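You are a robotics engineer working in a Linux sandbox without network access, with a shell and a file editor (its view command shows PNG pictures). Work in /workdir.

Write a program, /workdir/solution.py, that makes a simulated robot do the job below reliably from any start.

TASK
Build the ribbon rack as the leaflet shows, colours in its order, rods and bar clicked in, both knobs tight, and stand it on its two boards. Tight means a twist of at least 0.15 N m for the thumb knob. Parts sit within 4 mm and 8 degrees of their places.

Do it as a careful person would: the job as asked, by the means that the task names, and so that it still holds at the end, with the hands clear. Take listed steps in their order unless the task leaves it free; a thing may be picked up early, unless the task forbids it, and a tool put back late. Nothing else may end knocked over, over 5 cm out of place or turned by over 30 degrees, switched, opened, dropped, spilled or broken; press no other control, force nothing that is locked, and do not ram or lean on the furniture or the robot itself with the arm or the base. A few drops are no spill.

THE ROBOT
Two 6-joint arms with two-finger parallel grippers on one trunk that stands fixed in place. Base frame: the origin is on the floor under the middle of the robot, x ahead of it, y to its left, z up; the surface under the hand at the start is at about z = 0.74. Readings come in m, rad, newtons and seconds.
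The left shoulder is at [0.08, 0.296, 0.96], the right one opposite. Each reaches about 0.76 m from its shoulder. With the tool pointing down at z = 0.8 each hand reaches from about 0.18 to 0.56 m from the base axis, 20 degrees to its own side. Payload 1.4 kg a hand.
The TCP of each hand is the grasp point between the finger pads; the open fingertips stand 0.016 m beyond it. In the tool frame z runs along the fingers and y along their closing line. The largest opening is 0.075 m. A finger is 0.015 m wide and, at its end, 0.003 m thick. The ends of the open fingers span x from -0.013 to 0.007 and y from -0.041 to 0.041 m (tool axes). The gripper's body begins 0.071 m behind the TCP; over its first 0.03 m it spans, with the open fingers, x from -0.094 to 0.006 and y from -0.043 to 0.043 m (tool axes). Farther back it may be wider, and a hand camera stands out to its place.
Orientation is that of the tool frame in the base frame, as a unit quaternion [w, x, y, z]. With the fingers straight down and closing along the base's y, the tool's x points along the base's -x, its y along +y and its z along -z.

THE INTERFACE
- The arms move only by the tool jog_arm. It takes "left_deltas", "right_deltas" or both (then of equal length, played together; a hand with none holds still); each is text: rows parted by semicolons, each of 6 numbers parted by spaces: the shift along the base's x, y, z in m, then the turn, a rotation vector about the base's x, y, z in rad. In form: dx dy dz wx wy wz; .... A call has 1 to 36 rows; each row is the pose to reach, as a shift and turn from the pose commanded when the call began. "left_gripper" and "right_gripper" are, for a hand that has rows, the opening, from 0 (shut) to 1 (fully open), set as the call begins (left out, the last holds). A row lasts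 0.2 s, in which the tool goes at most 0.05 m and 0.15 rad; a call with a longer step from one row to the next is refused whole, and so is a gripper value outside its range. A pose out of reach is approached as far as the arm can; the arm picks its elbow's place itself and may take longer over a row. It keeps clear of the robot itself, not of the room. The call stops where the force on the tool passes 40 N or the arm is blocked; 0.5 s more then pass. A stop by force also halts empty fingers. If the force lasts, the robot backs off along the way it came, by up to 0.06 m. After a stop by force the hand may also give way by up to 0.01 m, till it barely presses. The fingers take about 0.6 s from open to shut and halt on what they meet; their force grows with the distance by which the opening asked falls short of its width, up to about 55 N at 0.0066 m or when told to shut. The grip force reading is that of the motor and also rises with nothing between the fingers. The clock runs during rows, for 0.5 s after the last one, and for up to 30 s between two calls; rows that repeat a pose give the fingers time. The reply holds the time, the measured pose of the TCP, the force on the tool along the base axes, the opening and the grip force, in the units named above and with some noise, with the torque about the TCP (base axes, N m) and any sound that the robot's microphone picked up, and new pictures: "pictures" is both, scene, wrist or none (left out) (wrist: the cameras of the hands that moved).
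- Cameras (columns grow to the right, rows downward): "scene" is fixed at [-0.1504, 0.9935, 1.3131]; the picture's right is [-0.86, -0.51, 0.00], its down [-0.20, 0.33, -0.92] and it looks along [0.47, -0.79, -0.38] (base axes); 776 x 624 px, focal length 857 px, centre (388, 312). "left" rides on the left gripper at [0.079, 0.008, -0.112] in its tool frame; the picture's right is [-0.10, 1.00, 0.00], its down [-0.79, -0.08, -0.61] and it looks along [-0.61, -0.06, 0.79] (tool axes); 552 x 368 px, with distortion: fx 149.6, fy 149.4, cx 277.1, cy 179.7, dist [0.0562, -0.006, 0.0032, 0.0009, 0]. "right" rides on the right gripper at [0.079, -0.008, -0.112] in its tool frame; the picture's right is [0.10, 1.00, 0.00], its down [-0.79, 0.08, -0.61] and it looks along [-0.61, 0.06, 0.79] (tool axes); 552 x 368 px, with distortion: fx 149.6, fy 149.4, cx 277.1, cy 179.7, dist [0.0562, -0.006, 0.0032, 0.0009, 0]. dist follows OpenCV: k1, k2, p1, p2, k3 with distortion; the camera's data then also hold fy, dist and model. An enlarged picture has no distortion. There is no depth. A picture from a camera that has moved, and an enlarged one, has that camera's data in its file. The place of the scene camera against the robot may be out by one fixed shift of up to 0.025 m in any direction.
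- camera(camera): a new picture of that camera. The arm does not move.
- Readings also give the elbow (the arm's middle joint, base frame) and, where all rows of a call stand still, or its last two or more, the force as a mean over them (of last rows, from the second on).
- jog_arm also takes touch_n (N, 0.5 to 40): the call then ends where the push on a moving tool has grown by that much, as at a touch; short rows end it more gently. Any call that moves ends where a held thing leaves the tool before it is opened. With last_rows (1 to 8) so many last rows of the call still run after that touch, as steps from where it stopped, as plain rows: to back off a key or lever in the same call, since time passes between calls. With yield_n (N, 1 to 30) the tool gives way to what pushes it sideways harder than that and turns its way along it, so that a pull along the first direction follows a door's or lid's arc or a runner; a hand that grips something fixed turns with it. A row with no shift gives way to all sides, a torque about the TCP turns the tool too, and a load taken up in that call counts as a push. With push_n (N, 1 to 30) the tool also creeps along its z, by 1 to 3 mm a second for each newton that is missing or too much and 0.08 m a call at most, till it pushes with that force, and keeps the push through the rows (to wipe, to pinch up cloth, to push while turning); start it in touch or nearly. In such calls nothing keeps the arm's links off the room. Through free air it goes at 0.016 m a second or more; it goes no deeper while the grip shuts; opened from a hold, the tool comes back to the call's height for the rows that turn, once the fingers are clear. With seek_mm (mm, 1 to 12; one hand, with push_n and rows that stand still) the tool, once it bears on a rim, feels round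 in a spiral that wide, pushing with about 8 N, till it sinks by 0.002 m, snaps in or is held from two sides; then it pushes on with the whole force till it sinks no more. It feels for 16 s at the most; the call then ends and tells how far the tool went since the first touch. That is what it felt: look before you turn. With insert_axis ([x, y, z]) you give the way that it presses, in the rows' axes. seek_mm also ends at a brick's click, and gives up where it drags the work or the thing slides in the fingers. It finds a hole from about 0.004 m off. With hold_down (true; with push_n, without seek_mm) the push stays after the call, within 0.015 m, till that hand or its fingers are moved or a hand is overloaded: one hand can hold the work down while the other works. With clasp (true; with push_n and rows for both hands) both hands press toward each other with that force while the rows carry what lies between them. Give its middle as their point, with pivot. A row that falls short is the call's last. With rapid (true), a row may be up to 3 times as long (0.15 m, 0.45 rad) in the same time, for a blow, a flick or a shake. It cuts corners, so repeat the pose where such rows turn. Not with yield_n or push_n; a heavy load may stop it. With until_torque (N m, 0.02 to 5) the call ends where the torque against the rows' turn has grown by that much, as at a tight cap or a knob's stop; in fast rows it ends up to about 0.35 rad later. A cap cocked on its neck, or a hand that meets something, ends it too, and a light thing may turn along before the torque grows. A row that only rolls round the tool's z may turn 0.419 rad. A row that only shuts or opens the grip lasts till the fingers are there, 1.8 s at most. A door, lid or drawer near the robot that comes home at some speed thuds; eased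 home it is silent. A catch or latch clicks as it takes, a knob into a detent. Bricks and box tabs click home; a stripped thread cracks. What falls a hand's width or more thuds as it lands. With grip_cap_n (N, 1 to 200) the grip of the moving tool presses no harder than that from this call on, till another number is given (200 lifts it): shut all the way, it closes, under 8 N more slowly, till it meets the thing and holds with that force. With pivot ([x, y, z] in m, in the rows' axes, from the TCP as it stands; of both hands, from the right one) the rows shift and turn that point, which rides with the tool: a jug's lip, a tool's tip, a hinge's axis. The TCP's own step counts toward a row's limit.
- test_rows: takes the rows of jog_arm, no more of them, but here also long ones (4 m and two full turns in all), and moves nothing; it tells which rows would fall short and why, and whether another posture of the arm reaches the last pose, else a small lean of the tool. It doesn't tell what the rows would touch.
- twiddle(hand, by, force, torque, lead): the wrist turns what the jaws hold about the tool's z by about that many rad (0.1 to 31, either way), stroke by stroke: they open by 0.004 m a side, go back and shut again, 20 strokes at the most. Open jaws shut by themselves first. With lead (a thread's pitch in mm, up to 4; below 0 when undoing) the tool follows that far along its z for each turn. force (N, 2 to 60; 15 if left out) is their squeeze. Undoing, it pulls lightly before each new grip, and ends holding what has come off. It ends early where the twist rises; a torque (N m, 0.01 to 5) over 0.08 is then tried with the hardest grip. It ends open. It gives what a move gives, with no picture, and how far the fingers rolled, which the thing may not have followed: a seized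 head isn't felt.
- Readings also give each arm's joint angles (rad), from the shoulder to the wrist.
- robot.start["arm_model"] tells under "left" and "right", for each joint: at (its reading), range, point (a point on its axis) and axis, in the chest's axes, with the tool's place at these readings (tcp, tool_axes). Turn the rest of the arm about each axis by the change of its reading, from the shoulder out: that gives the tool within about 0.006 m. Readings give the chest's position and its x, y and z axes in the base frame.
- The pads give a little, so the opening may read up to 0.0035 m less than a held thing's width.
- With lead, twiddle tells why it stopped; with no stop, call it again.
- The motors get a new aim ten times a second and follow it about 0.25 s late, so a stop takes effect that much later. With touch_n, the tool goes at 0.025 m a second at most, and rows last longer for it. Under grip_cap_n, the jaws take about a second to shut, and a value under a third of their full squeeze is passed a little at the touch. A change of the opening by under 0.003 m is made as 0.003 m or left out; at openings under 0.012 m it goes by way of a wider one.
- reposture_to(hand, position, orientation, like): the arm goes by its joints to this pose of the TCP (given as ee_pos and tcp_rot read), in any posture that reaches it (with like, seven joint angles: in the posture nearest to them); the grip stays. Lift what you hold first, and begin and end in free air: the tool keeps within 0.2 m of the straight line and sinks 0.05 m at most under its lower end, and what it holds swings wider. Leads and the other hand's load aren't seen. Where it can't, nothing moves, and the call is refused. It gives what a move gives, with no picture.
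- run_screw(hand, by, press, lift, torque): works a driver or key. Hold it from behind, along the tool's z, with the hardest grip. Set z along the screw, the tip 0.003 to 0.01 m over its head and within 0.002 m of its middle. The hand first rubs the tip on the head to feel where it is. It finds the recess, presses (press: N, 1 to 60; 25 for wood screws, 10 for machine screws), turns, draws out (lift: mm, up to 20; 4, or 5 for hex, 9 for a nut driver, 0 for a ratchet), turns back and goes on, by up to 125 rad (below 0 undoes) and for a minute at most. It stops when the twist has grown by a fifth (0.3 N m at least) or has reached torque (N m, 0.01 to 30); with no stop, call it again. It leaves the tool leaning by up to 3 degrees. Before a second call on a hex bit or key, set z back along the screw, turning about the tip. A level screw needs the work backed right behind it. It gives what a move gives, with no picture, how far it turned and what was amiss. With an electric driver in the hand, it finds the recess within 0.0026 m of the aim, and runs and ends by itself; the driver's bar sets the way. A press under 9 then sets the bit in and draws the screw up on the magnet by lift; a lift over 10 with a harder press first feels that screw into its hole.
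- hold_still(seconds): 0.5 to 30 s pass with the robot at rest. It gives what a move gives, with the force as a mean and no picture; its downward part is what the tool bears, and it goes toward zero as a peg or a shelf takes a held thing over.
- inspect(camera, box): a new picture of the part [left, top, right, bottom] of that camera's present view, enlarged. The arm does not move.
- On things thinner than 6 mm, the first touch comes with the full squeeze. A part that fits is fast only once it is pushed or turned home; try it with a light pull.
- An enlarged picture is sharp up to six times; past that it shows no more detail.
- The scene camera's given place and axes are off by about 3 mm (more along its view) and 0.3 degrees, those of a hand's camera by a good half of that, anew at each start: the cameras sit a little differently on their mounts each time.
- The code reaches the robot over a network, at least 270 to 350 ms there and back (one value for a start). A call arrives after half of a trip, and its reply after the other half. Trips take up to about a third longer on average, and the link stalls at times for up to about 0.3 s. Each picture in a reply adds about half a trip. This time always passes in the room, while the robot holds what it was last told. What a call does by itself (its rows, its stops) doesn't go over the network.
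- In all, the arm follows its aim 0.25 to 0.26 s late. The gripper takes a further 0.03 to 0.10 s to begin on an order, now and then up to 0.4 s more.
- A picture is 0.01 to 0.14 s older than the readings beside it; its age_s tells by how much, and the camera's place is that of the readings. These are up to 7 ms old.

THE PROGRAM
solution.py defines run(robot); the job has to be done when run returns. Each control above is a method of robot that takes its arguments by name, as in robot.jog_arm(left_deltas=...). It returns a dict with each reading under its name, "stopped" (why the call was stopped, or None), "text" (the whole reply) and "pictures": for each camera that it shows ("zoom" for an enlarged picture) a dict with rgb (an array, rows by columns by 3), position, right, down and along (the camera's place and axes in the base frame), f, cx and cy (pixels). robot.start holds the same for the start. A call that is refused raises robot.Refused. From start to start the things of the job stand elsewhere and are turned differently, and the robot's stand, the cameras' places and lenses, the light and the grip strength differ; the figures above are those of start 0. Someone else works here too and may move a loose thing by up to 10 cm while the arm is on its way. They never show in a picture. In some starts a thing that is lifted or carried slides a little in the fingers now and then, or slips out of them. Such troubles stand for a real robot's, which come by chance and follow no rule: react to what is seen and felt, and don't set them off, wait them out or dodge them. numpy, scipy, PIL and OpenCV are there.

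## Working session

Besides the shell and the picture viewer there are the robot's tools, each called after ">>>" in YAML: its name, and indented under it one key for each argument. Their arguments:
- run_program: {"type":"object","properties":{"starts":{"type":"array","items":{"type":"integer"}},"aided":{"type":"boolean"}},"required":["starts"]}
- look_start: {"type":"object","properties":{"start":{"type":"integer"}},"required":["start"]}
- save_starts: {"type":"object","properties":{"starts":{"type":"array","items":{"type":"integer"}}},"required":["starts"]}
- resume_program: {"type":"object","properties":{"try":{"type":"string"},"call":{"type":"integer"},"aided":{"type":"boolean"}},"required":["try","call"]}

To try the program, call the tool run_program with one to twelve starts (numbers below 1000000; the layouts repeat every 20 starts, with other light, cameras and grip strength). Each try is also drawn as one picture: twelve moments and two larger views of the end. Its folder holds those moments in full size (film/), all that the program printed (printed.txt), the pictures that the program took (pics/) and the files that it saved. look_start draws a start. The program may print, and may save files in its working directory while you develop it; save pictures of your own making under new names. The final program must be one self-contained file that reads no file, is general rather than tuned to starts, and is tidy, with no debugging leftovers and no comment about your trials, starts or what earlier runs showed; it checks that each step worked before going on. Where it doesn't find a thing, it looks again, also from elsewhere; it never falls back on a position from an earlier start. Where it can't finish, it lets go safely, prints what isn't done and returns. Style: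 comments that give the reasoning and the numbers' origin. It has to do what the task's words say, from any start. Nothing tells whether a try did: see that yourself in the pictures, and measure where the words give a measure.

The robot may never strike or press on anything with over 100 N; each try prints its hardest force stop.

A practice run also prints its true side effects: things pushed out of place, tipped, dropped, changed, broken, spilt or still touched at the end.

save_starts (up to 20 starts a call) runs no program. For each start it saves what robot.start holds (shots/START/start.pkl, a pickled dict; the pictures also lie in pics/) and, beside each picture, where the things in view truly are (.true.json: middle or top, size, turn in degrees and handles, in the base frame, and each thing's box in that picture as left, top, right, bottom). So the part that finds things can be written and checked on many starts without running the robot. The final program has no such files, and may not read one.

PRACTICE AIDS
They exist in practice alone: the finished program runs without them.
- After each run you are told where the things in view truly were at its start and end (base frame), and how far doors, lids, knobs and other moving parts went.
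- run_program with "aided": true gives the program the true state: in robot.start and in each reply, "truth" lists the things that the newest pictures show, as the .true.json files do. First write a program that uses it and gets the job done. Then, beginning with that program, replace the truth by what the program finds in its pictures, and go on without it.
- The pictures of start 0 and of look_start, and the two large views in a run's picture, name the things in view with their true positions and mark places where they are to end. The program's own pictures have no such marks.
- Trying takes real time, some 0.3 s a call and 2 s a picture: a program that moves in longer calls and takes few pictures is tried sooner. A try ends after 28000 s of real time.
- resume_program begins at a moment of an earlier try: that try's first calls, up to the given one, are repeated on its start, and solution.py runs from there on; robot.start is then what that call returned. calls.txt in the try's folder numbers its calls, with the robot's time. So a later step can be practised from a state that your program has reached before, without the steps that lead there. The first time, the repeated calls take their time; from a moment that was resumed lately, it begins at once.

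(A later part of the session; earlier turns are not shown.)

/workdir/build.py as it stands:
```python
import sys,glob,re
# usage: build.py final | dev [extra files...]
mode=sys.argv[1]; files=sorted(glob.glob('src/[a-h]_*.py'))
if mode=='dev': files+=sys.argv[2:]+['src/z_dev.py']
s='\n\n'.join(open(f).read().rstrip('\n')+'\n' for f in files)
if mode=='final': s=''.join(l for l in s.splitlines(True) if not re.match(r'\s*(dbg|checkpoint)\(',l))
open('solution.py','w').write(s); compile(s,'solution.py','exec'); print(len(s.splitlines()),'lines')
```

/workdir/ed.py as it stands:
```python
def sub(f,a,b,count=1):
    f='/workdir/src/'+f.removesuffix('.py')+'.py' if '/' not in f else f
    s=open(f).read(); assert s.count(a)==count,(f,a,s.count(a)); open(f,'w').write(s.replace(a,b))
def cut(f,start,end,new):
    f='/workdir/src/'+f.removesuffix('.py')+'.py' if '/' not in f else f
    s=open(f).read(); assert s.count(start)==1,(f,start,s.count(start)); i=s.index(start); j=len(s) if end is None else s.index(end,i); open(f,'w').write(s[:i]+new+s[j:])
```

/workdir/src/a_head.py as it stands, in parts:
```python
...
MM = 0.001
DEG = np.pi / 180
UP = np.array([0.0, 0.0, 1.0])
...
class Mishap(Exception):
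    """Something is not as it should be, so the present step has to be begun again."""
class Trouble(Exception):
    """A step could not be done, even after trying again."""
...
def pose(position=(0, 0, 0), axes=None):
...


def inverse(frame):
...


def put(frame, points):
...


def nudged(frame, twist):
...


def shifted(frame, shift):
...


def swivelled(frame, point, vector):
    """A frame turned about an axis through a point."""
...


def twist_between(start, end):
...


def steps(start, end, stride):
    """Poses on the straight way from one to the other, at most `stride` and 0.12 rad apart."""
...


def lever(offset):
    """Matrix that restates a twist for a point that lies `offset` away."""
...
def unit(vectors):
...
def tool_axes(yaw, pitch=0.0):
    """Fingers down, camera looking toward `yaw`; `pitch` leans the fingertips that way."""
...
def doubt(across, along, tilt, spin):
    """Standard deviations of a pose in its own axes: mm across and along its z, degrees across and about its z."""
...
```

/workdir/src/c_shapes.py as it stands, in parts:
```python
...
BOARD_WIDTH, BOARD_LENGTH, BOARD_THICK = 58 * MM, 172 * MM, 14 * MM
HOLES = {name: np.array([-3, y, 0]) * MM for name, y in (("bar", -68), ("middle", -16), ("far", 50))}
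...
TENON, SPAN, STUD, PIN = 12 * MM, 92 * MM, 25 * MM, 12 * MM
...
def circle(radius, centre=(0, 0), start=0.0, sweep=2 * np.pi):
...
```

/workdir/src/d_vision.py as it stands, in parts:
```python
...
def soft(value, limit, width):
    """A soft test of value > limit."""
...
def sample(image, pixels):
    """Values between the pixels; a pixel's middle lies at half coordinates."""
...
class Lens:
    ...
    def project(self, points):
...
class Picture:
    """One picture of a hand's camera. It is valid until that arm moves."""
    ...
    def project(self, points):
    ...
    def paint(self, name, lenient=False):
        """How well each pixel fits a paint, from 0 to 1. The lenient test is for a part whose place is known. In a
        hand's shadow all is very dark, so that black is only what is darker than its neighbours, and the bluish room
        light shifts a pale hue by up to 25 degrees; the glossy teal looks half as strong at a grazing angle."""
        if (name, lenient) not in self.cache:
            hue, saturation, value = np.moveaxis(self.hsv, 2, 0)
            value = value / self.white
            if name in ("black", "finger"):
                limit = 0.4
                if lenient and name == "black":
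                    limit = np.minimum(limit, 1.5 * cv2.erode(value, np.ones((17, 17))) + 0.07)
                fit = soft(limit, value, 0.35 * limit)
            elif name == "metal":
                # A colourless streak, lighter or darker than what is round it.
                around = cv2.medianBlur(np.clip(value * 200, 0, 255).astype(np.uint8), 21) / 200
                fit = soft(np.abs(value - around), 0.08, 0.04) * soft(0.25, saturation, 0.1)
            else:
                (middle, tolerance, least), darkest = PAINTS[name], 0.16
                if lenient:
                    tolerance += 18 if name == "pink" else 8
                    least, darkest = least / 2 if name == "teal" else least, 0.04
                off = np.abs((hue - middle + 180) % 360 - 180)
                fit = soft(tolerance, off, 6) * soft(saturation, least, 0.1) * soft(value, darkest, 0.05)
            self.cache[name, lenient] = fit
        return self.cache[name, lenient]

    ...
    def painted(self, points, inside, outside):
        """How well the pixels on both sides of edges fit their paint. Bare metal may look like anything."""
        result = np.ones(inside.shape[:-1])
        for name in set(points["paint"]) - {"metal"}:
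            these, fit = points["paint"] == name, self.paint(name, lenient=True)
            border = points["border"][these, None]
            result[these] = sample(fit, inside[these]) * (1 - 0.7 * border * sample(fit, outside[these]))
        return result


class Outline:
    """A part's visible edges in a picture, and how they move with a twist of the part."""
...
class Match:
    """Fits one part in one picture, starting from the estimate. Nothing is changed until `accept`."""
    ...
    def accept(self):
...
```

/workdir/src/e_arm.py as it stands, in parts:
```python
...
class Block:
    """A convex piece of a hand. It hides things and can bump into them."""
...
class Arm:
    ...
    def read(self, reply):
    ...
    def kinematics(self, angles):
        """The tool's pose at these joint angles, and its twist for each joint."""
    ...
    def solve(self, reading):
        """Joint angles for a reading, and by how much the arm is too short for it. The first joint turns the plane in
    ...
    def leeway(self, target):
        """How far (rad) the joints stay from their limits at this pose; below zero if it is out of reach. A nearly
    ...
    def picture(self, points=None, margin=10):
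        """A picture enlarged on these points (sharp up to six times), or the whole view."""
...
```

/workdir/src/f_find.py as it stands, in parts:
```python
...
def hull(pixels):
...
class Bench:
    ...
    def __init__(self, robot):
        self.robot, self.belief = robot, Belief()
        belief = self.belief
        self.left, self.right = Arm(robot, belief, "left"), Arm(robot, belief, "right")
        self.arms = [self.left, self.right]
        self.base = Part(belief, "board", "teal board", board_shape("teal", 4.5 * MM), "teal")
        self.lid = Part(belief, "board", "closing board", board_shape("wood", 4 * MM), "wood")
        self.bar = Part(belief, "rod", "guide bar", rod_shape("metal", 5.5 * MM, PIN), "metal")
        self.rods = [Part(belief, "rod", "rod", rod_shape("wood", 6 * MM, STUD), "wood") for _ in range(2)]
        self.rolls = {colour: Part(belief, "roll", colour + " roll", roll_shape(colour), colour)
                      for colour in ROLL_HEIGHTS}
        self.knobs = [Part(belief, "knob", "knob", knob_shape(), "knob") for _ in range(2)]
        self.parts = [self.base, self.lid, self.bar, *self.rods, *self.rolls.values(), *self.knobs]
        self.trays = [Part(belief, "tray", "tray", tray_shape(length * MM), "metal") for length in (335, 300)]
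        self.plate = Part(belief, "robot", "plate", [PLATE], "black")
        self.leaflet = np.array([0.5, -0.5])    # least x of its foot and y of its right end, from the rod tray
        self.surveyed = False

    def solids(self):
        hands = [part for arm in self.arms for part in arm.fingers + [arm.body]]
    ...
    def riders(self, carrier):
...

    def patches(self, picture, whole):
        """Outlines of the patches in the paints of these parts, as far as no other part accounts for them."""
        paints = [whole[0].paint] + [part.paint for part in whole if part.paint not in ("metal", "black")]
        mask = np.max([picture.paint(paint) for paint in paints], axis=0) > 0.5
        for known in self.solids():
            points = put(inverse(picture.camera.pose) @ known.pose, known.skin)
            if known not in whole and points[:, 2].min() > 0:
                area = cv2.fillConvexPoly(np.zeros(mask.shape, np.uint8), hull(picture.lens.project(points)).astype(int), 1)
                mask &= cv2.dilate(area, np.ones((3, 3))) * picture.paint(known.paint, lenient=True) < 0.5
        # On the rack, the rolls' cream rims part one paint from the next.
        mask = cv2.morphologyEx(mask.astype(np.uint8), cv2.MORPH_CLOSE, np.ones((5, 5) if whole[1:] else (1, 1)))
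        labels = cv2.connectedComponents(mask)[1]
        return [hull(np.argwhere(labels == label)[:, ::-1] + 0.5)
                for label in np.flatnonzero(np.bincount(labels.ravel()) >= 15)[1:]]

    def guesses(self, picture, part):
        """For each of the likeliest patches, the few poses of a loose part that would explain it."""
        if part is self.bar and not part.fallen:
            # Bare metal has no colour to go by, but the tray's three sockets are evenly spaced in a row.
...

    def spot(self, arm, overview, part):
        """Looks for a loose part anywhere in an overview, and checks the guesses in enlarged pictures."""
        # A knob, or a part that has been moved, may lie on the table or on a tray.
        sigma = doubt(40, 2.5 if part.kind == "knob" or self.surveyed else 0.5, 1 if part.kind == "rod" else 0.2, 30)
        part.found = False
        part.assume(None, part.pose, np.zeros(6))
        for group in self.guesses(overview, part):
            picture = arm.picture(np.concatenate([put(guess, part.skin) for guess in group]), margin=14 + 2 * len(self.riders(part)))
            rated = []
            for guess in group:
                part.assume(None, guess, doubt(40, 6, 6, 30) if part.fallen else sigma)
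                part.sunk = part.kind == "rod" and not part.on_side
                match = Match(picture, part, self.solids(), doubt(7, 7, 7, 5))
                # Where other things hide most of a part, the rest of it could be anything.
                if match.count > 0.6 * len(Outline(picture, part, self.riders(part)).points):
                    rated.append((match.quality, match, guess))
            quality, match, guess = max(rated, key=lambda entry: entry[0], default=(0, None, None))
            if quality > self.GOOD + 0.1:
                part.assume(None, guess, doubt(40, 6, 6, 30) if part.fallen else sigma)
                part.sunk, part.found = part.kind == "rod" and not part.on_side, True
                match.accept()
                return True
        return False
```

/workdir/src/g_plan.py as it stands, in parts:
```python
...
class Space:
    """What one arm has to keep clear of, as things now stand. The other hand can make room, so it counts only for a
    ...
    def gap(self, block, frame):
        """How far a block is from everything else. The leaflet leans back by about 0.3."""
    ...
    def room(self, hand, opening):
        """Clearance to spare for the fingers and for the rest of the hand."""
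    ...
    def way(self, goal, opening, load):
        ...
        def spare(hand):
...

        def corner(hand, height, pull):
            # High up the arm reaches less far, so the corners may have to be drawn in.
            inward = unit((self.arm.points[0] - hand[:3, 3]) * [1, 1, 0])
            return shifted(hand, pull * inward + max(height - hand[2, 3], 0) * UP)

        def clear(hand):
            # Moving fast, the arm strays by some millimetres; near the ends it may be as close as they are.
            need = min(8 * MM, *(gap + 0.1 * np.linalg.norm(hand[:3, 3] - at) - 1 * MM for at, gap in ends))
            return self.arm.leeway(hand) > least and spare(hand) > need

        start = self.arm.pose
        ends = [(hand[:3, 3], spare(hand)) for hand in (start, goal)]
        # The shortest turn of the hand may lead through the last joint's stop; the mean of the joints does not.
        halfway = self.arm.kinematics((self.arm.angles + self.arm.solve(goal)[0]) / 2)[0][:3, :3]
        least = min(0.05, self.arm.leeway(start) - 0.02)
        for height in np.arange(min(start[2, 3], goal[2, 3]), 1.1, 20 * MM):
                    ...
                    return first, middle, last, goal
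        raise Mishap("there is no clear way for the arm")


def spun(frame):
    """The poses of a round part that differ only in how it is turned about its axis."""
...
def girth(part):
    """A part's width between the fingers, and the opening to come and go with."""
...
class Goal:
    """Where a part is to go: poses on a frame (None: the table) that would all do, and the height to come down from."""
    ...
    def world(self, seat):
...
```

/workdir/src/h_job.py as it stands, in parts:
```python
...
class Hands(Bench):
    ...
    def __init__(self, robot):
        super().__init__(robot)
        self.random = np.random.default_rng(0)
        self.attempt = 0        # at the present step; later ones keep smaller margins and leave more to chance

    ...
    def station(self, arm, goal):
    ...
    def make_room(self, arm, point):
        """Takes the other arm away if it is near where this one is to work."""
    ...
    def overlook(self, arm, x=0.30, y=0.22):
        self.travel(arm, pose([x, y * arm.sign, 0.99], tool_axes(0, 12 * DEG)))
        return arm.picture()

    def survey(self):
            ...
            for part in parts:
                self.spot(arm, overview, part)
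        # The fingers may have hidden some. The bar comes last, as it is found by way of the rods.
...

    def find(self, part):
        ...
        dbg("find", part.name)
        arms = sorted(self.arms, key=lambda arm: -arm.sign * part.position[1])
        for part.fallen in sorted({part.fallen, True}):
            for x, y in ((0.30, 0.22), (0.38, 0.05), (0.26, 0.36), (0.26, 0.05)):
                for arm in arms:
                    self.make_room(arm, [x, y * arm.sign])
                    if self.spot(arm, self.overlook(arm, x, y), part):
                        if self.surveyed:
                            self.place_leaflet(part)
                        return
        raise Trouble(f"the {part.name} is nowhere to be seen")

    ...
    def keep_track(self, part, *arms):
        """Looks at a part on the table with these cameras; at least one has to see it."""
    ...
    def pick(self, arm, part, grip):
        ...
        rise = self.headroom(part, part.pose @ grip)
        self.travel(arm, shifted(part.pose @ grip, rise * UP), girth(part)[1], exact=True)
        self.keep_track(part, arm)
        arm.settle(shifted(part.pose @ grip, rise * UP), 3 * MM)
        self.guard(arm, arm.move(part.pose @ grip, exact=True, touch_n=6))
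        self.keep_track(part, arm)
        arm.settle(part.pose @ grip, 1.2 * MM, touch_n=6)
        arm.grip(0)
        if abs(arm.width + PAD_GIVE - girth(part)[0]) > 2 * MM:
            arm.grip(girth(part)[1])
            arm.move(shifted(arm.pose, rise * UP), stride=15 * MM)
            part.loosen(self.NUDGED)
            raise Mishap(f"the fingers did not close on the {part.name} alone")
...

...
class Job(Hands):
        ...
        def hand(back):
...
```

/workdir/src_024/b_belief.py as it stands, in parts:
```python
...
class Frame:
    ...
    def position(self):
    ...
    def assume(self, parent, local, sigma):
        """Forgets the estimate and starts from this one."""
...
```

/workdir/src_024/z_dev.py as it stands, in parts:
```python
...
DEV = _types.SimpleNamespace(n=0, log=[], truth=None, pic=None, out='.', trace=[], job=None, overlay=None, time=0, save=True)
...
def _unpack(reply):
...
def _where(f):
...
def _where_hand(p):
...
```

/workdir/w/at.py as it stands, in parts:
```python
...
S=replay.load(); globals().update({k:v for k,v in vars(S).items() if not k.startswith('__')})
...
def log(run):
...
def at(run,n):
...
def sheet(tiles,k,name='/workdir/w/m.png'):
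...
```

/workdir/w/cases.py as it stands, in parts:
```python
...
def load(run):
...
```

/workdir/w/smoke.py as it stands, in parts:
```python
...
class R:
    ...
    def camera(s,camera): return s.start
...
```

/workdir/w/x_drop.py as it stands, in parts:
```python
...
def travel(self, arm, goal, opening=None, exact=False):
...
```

View /workdir/w/m.png

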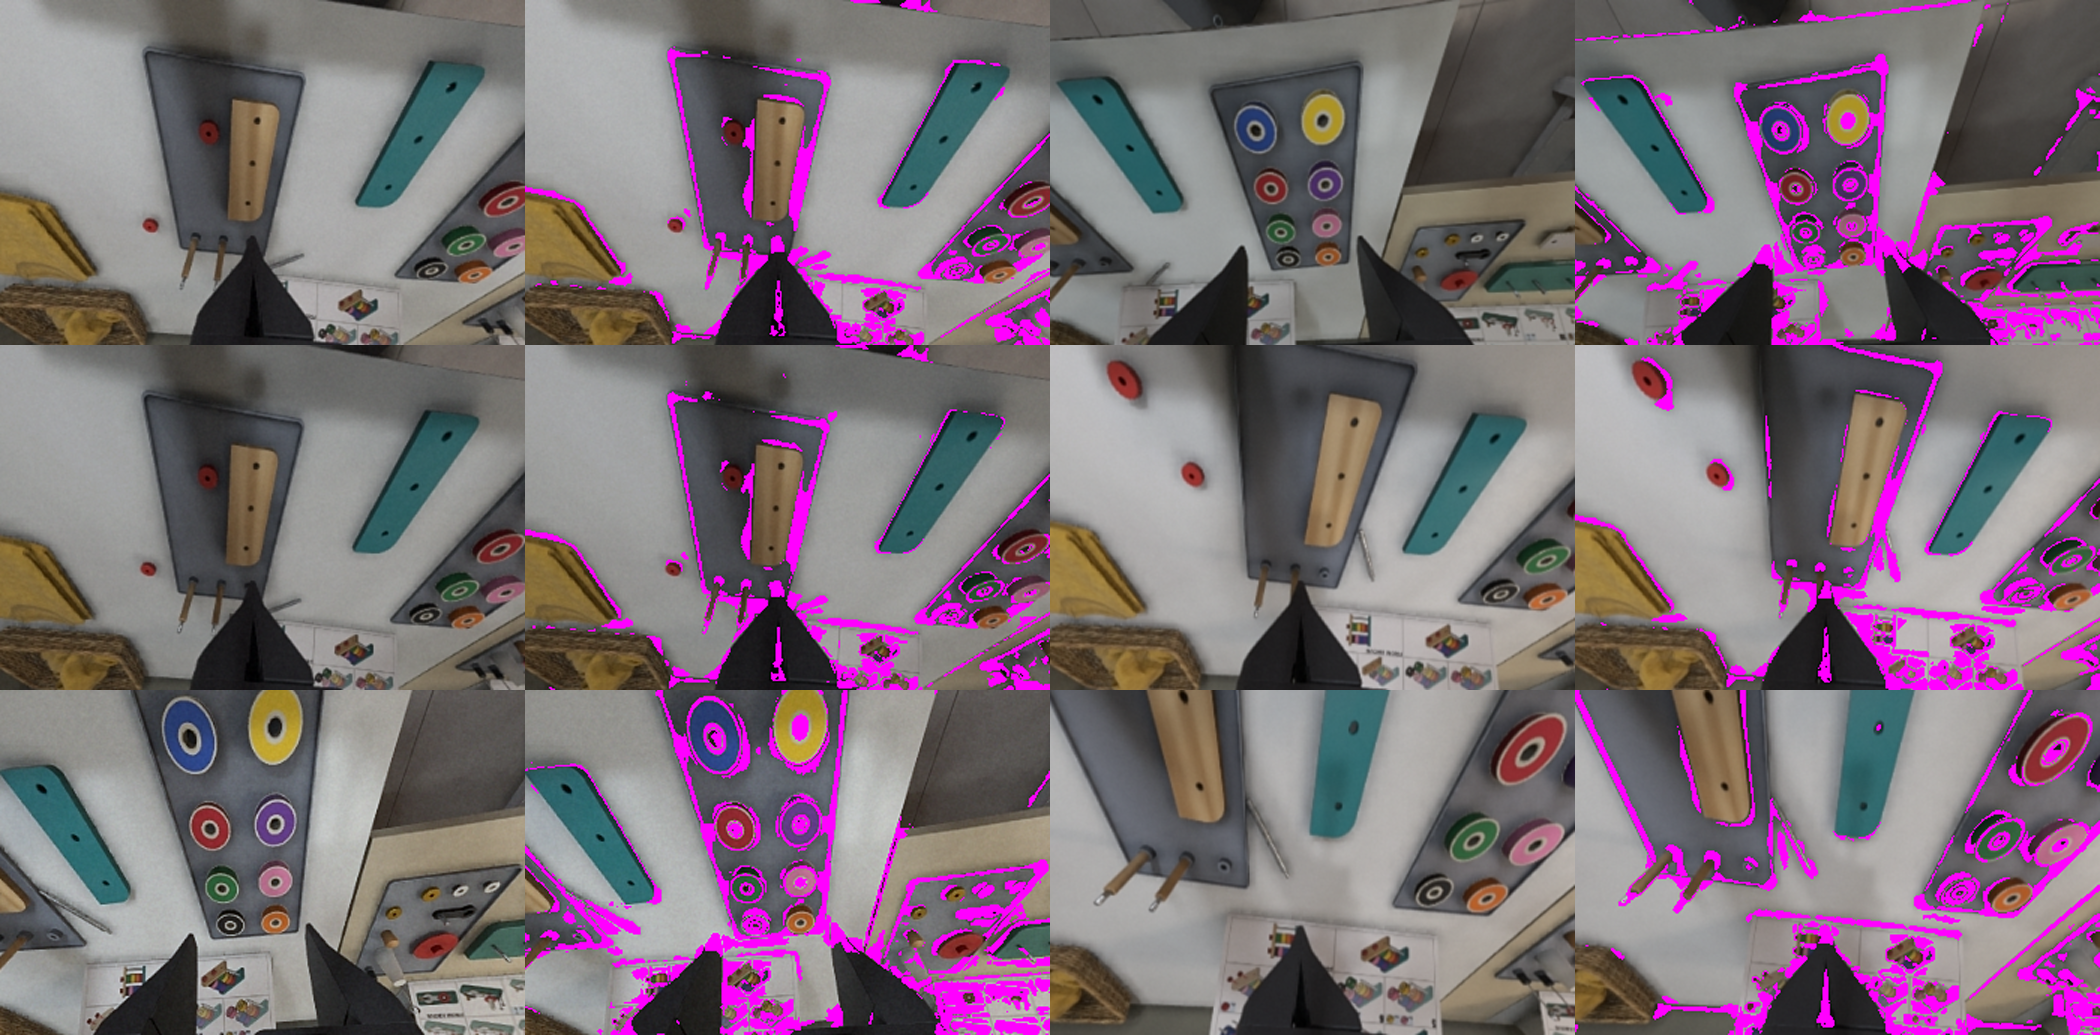

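```bash
cd /workdir && cat > w/e2.py <<'EOF'
import sys; sys.path.insert(0,'/workdir')
from ed import *
sub('d_vision','''                # A colourless streak, lighter or darker than what is round it.
                around = cv2.medianBlur(np.clip(value * 200, 0, 255).astype(np.uint8), 21) / 200
                fit = soft(np.abs(value - around), 0.08, 0.04) * soft(0.25, saturation, 0.1)
''','''                # In an overview: a thin streak, lighter or darker than what is round it.
                closed, opened = (cv2.morphologyEx(value, way, np.ones((5, 5))) for way in (cv2.MORPH_CLOSE, cv2.MORPH_OPEN))
                fit = soft(closed - opened, 0.06, 0.02)
''')
cut('f_find','    def patches(self, picture, whole):','        labels = cv2','''    def patches(self, picture, whole):
        """Outlines of the patches in the paints of these parts, as far as no other thing accounts for them."""
        paints = [whole[0].paint] + [part.paint for part in whole if part.paint not in ("metal", "black")]
        mask = np.max([picture.paint(paint) for paint in paints], axis=0) > 0.5
        for known in self.solids() + self.trays:
            points = put(inverse(picture.camera.pose) @ known.pose, known.skin)
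            if known not in whole and points[:, 2].min() > 0:
                outline, area = hull(picture.lens.project(points)).astype(int), np.zeros(mask.shape, np.uint8)
                if known.kind != "tray":
                    cv2.fillConvexPoly(area, outline, 1)
                if paints == ["metal"]:
                    # Any thing's outline may look like a streak.
                    mask &= cv2.polylines(area, [outline], True, 1, 7) == 0
                else:
                    mask &= cv2.dilate(area, np.ones((3, 3))) * picture.paint(known.paint, lenient=True) < 0.5
        # On the rack, the rolls' cream rims part one paint from the next.
        mask = cv2.morphologyEx(mask.astype(np.uint8), cv2.MORPH_CLOSE, np.ones((5, 5) if whole[1:] else (1, 1)))
''')
EOF
python w/e2.py; python build.py dev w/x_drop.py; cd w; cat > t2.py <<'EOF'
from at import *
T=[]
for r,n in (('026_start17',74),('026_start17',80),('026_start17',86),('026_start17',92),('026_start19',58),('026_start19',64),('026_start19',70),('026_start19',75),('026_start19',87)):
    job,arm,pic,tr=at(r,n); bar=job.bar; bar.found=False; bar.fallen=True
    im=np.clip(pic.rgb,0,255).astype(np.uint8); m=pic.paint('metal')>.5
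    o=im.copy(); o[m]=(255,0,255); o=cv2.resize(o,None,fx=2,fy=2)
    for p in job.patches(pic,[bar]): cv2.polylines(o,[(p*2).astype(int)],True,(255,255,0),1)
    for i,g in enumerate(job.guesses(pic,bar)):
        a=(pic.project(put(g[0],[[0,0,0],[0,0,SPAN]]))*2).astype(int); cv2.line(o,a[0],a[1],(0,255,0),2); cv2.putText(o,str(i),a[0],0,.7,(255,0,0),2)
    T.append(o[:440,220:880])
sheet(T,3)
EOF
python t2.py
```

```text
1975 lines
```

View /workdir/w/m.png

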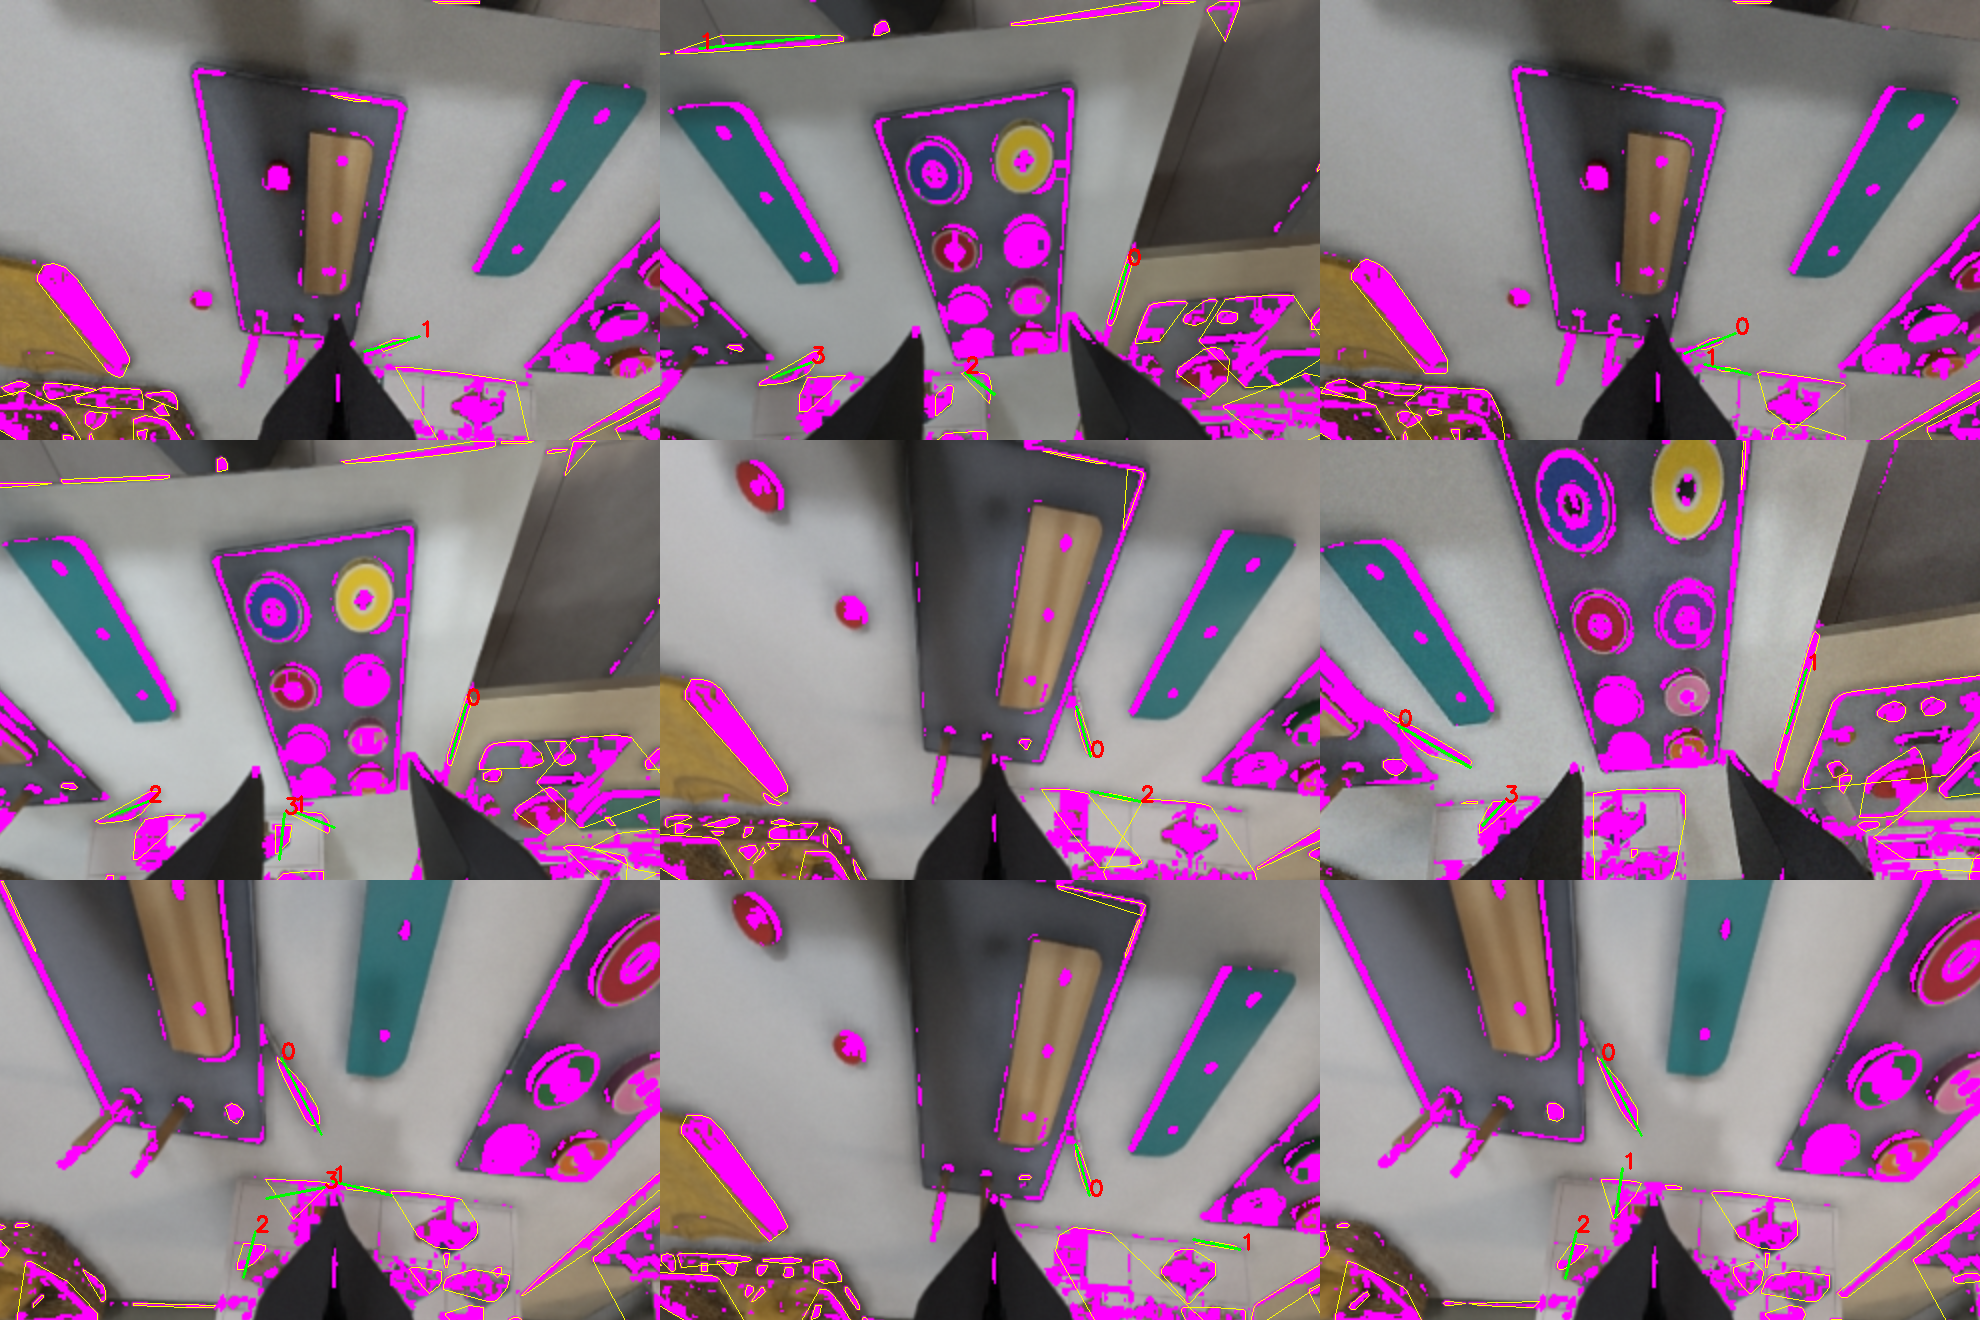

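```bash
cd /workdir && ls runs/026_start19 | grep -v "^v\|^ck" ; cat > w/e2.py <<'EOF'
import sys; sys.path.insert(0,'/workdir')
from ed import *
cut('f_find','    def spot(self, arm, overview, part):',None,'''    def variants(self, part, guess, eye):
        """A fallen part may lie aslant on something, and some of its patch may have been missed."""
        middle, floor = put(guess, part.skin.mean(axis=0)), put(guess, part.skin)[:, 2].min()
        yield guess
        for draw in self.random.normal(size=(15 * part.fallen, 2, 3)):
            frame = swivelled(guess, middle, draw[0] * [8, 8, 2] * DEG)
            frame = frame @ pose(draw[1] * np.ptp(part.skin, axis=0) / 10)
            yield shifted(frame, (eye - middle) * (floor - put(frame, part.skin)[:, 2].min()) / (eye - middle)[2])

    def spot(self, arm, overview, part):
        """Looks for a loose part anywhere in an overview, and checks the guesses in enlarged pictures."""
        def suppose(guess):
            # A knob, or a part that has been moved, may lie on the table or on a tray.
            height = 2.5 if part.kind == "knob" or self.surveyed else 0.5
            tilt = 1 if part.kind == "rod" else 0.2
            part.assume(None, guess, doubt(40, 6, 6, 30) if part.fallen else doubt(40, height, tilt, 30))
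            part.sunk = part.kind == "rod" and not part.on_side

        part.found, riders, best = False, self.riders(part), (self.GOOD + 0.1, None, None)
        suppose(part.pose)
        for group in self.guesses(overview, part):
            points = np.concatenate([put(guess, part.skin) for guess in group])
            picture = arm.picture(points, margin=14 + 2 * len(riders) + 10 * part.fallen)
            for guess in (variant for guess in group for variant in self.variants(part, guess, arm.camera.position)):
                suppose(guess)
                match = Match(picture, part, self.solids(), doubt(7, 7, 7, 5))
                # Where other things hide most of a part, the rest of it could be anything.
                if match.quality > best[0] and match.count > 0.6 * len(Outline(picture, part, riders).points):
                    best = match.quality, match, guess
            if best[0] > 0.8:
                break
        if best[1] is not None:
            suppose(best[2])
            best[1].accept()
            part.found = True
        return part.found
''')
sub('f_find','''        self.surveyed = False
''','''        self.surveyed = False
        self.random = np.random.default_rng(0)
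''')
sub('h_job','''        self.random = np.random.default_rng(0)
''','')
sub('d_vision','''        """How well the pixels on both sides of edges fit their paint. Bare metal may look like anything."""
        result = np.ones(inside.shape[:-1])
        for name in set(points["paint"]) - {"metal"}:
            these, fit = points["paint"] == name, self.paint(name, lenient=True)
            border = points["border"][these, None]
            result[these] = sample(fit, inside[these]) * (1 - 0.7 * border * sample(fit, outside[these]))
        return result
''','''        """How well the pixels on both sides of edges fit their paint. Bare metal may look like anything but wood."""
        result = np.ones(inside.shape[:-1])
        for name in set(points["paint"]):
            these = points["paint"] == name
            if name == "metal":
                result[these] -= 0.9 * sample(self.paint("wood"), inside[these])
            else:
                fit, border = self.paint(name, lenient=True), points["border"][these, None]
                result[these] = sample(fit, inside[these]) * (1 - 0.7 * border * sample(fit, outside[these]))
        return result
''')
sub('h_job','''        self.travel(arm, pose([x, y * arm.sign, 0.99], tool_axes(0, 12 * DEG)))
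''','''        self.station(arm, pose([x, y * arm.sign, 0.99], tool_axes(0, 12 * DEG)))
''')
EOF
python w/e2.py; python build.py dev w/x_drop.py; cd w; cat reg.py; cat > t3.py <<'EOF'
from at import *
import time
T=[]
for r,n0,n,name in (('026_start19',220,221,'rod'),('026_start19',226,227,'rod'),('026_start19',154,155,'bar'),('026_start19',58,61,'bar'),('026_start19',70,73,'bar'),('026_start19',109,112,'bar')):
    job,arm,pic,tr=at(r,n0); job.random=np.random.default_rng(0); job.leaflet=np.array(job.leaflet)
    part=job.bar if name=='bar' else job.rods[0]; part.found=False; part.fallen=True
    data=S._unpack(log(r)[n][2])['pictures']['zoom']; z=Picture(data,arm.camera,arm.gains)
    arm.picture=lambda *a,**k:z
    S.DEV.trace.clear(); t=time.time(); got=[]; S.DEV.hooks=[got.append]
    ok=job.spot(arm,pic,part)
    q=sorted((float(l.split(' q ')[1].split()[0]) for l in S.DEV.trace if ' q ' in l),reverse=True)
    print(r,n,ok,'%.1fs'%(time.time()-t),q[:14],S._where(part),part.axis)
    o=np.clip(z.rgb,0,255).astype(np.uint8).copy()
    for m in got:
        for p,h in zip(m.outline.pixels,m.hits): cv2.circle(o,p.astype(int),1,(0,255,0) if h else (255,0,255),-1)
    T.append(cv2.resize(o,(552,368)))
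sheet(T,3)
EOF
python t3.py
```

```text
calls.txt
film
film.png
log.pkl
pics
printed.txt
solution.py
trace.txt
1991 lines
from cases import *
import collections,multiprocessing as mp
pat=sys.argv[1] if len(sys.argv)>1 else ''
def one(r):
    C,log=load(r); out=[]
    for c in C:
        if pat in c['name'] and c['count']>=10:
            m,_=match(c,log); d=m.twist-c['twist']
            out.append((r,c['n'],c['name'],c['held'],c['q'],m.quality,np.linalg.norm(d[:3])*1e3,np.degrees(np.linalg.norm(d[3:5])),c['count'],c['surprise'],getattr(m,'surprise',0)))
    return out
with mp.Pool(2) as p: A=sum(p.map(one,runs()),[])
pickle.dump(A,open('reg.pkl','wb'))
D=collections.defaultdict(list)
for a in A: D[a[2],a[3]].append(a[4:6]+a[9:11])
for k,v in sorted(D.items()):
    v=np.array(v); print('%-14s %d %4d'%(*k,len(v)),'old',np.percentile(v[:,0],[2,10,50]),'new',np.percentile(v[:,1],[2,10,50]),'fails',(v[:,0]<.6).sum(),(v[:,1]<.6).sum(),'surprise>2',((v[:,2]>2)&(v[:,0]>=.6)).sum(),((v[:,3]>2)&(v[:,1]>=.6)).sum())
for a in A:
    if a[8]>40 and max(a[4:6])>=.6 and (a[6]>.6 or a[5]<.6): print('%s %d %s %d q %.2f>%.2f d %.1fmm %.1fdeg n %d s %.1f>%.1f'%a)
026_start19 221 True 3.6s [0.79, 0.76, 0.76, 0.75, 0.75, 0.74, 0.74, 0.73, 0.72, 0.72, 0.71, 0.71, 0.63, 0.62] [336.7 -65.3 743.5] yaw -157.0 tilt 77.9 [-0.41 -0.89  0.21]
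026_start19 227 True 3.2s [0.84, 0.78, 0.76, 0.76, 0.75, 0.73, 0.73, 0.72, 0.72, 0.71, 0.7, 0.7, 0.7, 0.69] [334.2 -66.2 748. ] yaw -101.8 tilt 77.8 [-0.42 -0.88  0.21]
026_start19 155 True 3.5s [0.72, 0.69, 0.69, 0.68, 0.67, 0.67, 0.66, 0.65, 0.65, 0.64, 0.63, 0.62, 0.62, 0.62] [ 395.5 -119.3  740. ] yaw 130.1 tilt 91.2 [ 0.86  0.5  -0.02]
026_start19 61 False 0.9s [] [556.2 -33.3 747.7] yaw -24.8 tilt 91.4 [ 0.18  0.98 -0.02]
026_start19 73 True 2.6s [0.93, 0.9, 0.89, 0.88, 0.82, 0.81, 0.81, 0.8, 0.79, 0.76, 0.75, 0.74, 0.73, 0.73] [ 391.3 -110.9  749.4] yaw -151.7 tilt 96.4 [ 0.89  0.45 -0.11]
026_start19 112 False 0.8s [] [558.7 140.4 745.5] yaw 3.8 tilt 87.9 [0.16 0.99 0.04]
```

View /workdir/w/m.png

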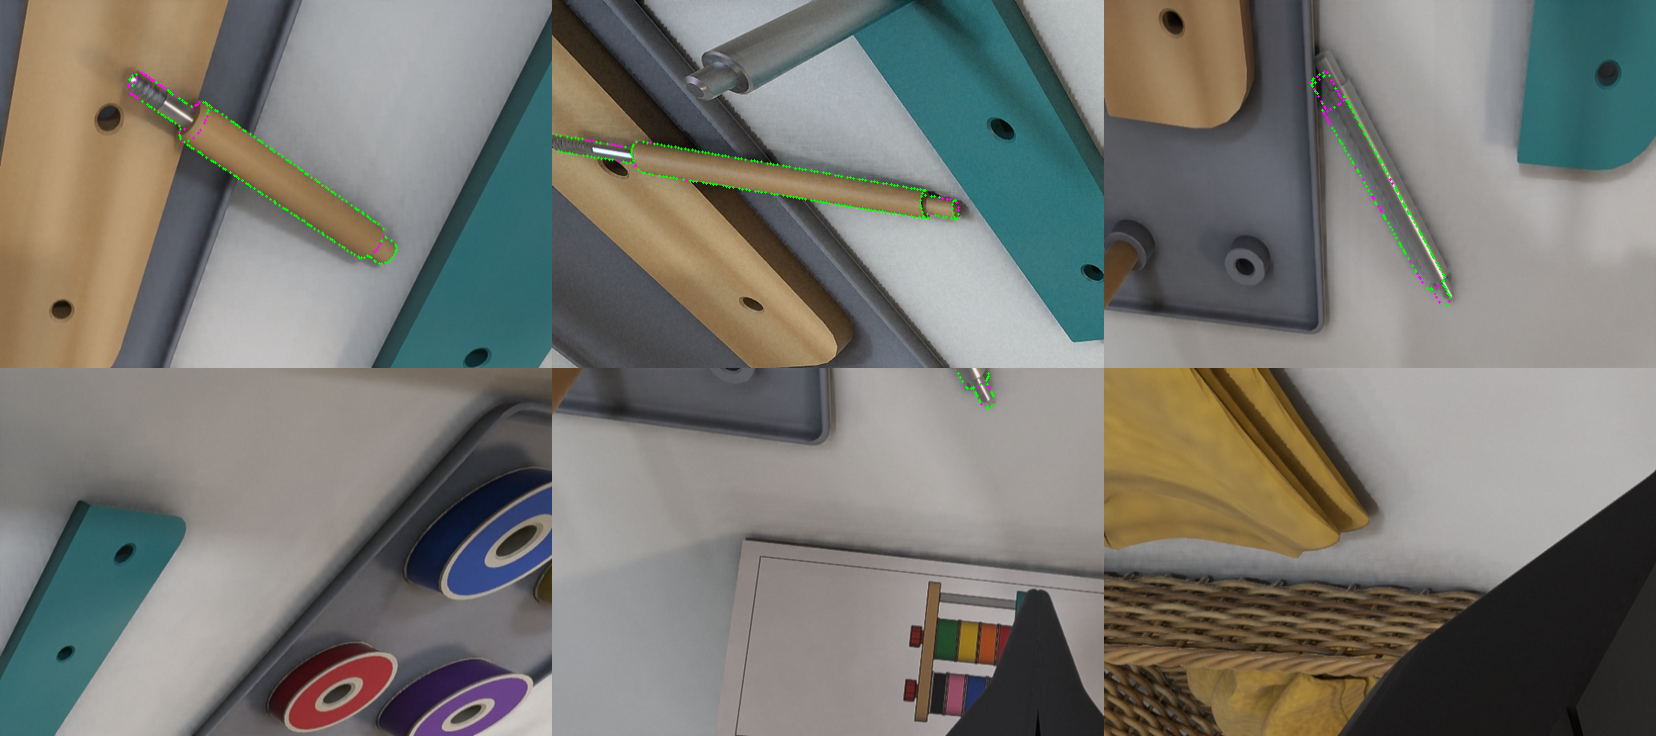

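```bash
cd /workdir/w; cat > t4.py <<'EOF'
from at import *
job=pickle.load(open(glob.glob('/workdir/runs/026_start19/ck241*')[0],'rb'))[0]
arm=job.right; rod=job.rods[0]
print(S._where(rod), S._where_hand(arm.pose), arm.angles, arm.limits.T)
seat = pose(HOLES['middle'] + BOARD_THICK * UP); goal=Goal(job.base, spun(seat), TENON + 15 * MM)
e,seat=goal.best(Space(job,arm,slack=1),rod,rod.local); g=shifted(goal.world(seat),goal.rise*UP)@inverse(rod.local)
print(e,S._where_hand(g),arm.solve(g)[0],arm.leeway(g))
sp=Space(job,arm,moving=True); load=Block(put(rod.local,rod.skin[::3]))
for h in (arm.pose,g): print(np.array(sp.room(h,arm.width))*1e3,sp.gap(load,h)*1e3)
half=arm.kinematics((arm.angles + arm.solve(g)[0]) / 2)[0]
print('half',S._where_hand(half))
for height in (.84,.88,.92,.96):
    f=shifted(arm.pose,(height-arm.pose[2,3])*UP); l=shifted(g,(height-g[2,3])*UP); m=pose((f[:3,3]+l[:3,3])/2,half[:3,:3])
    for leg in ((arm.pose,f),(f,m),(m,l),(l,g)):
        v=np.array([(arm.leeway(h),*np.array(sp.room(h,arm.width))*1e3,sp.gap(load,h)*1e3) for h in steps(*leg,12*MM)]); print(height,v.min(0))
EOF
python t4.py
```

```text
[ 289.  -157.4  773.9] yaw 109.1 tilt 89.4 [323. -87. 789.] yaw 64 pitch -27 [ 0.78  1.07  1.16  1.41  1.74 -0.28] [[-2.58 -1.54  0.03 -1.54  0.03 -2.06]
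 [ 3.02  2.06  3.05  1.54  3.11  2.06]]
2.9021275222012006 [303. -21. 859.] yaw 91 pitch 62 [ 0.56  0.2   2.47 -0.3   0.71 -0.65] 0.5947448237244526
[26.7   9.81] 9.821307928997072
[41.92 59.  ] 16.19998959641922
half [329. -39. 783.] yaw 68 pitch 17
0.84 [-0.01 38.    9.78 20.06]
0.84 [ 0.11 61.03 25.71 20.7 ]
0.84 [ 0.57 37.83 50.36 -1.45]
0.84 [ 0.58 39.87 58.6   6.45]
0.88 [-0.13 39.02  9.76 21.2 ]
0.88 [ -0.02 119.22  86.77  62.85]
0.88 [ 0.62 46.23 59.12 49.34]
0.88 [ 0.59 41.92 59.   16.2 ]
0.92 [-0.27 39.48  9.75 21.72]
0.92 [ -0.16 124.37 109.8   69.87]
0.92 [  0.6  103.92  76.83  56.05]
0.92 [ 0.59 41.92 59.   16.2 ]
0.96 [-0.45 39.02  9.76 21.2 ]
0.96 [ -0.33 134.26 128.42  90.03]
0.96 [  0.45 115.64 100.41  69.06]
0.96 [ 0.59 41.92 59.   16.2 ]
```

```bash
cd /workdir && cat > w/e2.py <<'EOF'
import sys; sys.path.insert(0,'/workdir')
from ed import *
cut('g_plan','        def corner(hand, height, pull):','        def clear(hand):','')
cut('g_plan','        start = self.arm.pose\n        ends','        raise Mishap("there is no clear way','''        def corner(hand, top, middle):
            # High up the arm reaches less far and the wrist bends more, so the corner may have to be drawn in or out,
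            # or the hand turned on its way up.
            inward = 50 * MM * unit((self.arm.points[0] - top[:3, 3]) * [1, 1, 0])
            for option in (top, shifted(top, inward), shifted(top, -inward), pose(top[:3, 3], halfway)):
                if all(map(clear, steps(middle, option, 12 * MM) + steps(hand, option, 12 * MM))):
                    return option

        start = self.arm.pose
        ends = [(hand[:3, 3], spare(hand)) for hand in (start, goal)]
        # The shortest turn of the hand may lead through the last joint's stop; the mean of the joints does not.
        halfway = self.arm.kinematics((self.arm.angles + self.arm.solve(goal)[0]) / 2)[0][:3, :3]
        least = min(0.05, self.arm.leeway(start) - 0.02)
        for height in np.arange(min(start[2, 3], goal[2, 3]), 1.1, 20 * MM):
            tops = [shifted(hand, max(height - hand[2, 3], 0) * UP) for hand in (start, goal)]
            middle = pose((tops[0] + tops[1])[:3, 3] / 2, halfway)
            if clear(middle):
                first, last = corner(start, tops[0], middle), corner(goal, tops[1], middle)
                if first is not None and last is not None:
                    return first, middle, last, goal
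''')
sub('f_find','''    def spot(self, arm, overview, part):
        """Looks for a loose part anywhere in an overview, and checks the guesses in enlarged pictures."""
''','''    def spot(self, arm, part, groups):
        """Checks guesses at a loose part's pose, with one enlarged picture for each group, and takes the best."""
''')
sub('f_find','        for group in self.guesses(overview, part):\n','        for group in groups:\n')
sub('f_find','''        part.found, riders, best = False, self.riders(part), (self.GOOD + 0.1, None, None)
        suppose(part.pose)
''','''        part.found, riders, best = False, self.riders(part), (self.GOOD + 0.1, None, None)
''')
sub('h_job','self.spot(arm, overview, part)','self.spot(arm, part, self.guesses(overview, part))')
sub('h_job','''        arms = sorted(self.arms, key=lambda arm: -arm.sign * part.position[1])
        for part.fallen in sorted({part.fallen, True}):
            for x, y in ((0.30, 0.22), (0.38, 0.05), (0.26, 0.36), (0.26, 0.05)):
                for arm in arms:
                    self.make_room(arm, [x, y * arm.sign])
                    if self.spot(arm, self.overlook(arm, x, y), part):
''','''        arms = sorted(self.arms, key=lambda arm: -arm.sign * part.position[1])
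        views = [(arm, x, y) for x, y in ((0.30, 0.22), (0.38, 0.05), (0.26, 0.36), (0.26, 0.05)) for arm in arms]
        for part.fallen in sorted({part.fallen, True}):
            for arm, x, y in views[self.attempt:] + views[:self.attempt]:
                    self.make_room(arm, [x, y * arm.sign])
                    if self.spot(arm, part, self.guesses(self.overlook(arm, x, y), part)):
''')
s=open('/workdir/src/h_job.py').read()
a=s.index('                    self.make_room(arm, [x, y * arm.sign])'); b=s.index('        raise Trouble(f"the {part.name} is nowhere')
s=s[:a]+''.join(l[4:] for l in s[a:b].splitlines(True))+s[b:]; open('/workdir/src/h_job.py','w').write(s)
sub('h_job','''        self.travel(arm, shifted(part.pose @ grip, rise * UP), girth(part)[1], exact=True)
        self.keep_track(part, arm)
''','''        self.travel(arm, shifted(part.pose @ grip, rise * UP), girth(part)[1], exact=True)
        if part.fallen and part.on_side:
            # Which end is which shows best from close by.
            before = part.pose
            ends = [before, swivelled(before, put(before, part.skin.mean(axis=0)), np.pi * UP)]
            part.fallen = not self.spot(arm, part, [ends])
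            if part.fallen or part.axis @ before[:3, 2] < 0.9:
                raise Mishap(f"the {part.name} does not lie as it seemed to")
            grip = inverse(part.pose) @ nudged(before @ grip, lever((before @ grip)[:3, 3] - before[:3, 3]) @ twist_between(before, part.pose))
        self.keep_track(part, arm)
''') if False else None
EOF
python w/e2.py; sed -n '/def find/,/def track/p' src/h_job.py
```

```text
    def find(self, part):
        """Looks for a part from one place after another, and then once more in case it has fallen over."""
        dbg("find", part.name)
        arms = sorted(self.arms, key=lambda arm: -arm.sign * part.position[1])
        views = [(arm, x, y) for x, y in ((0.30, 0.22), (0.38, 0.05), (0.26, 0.36), (0.26, 0.05)) for arm in arms]
        for part.fallen in sorted({part.fallen, True}):
            for arm, x, y in views[self.attempt:] + views[:self.attempt]:
                self.make_room(arm, [x, y * arm.sign])
                if self.spot(arm, part, self.guesses(self.overlook(arm, x, y), part)):
                    if self.surveyed:
                        self.place_leaflet(part)
                    return
        raise Trouble(f"the {part.name} is nowhere to be seen")

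    def track(self, arm, part, *doubts):
```

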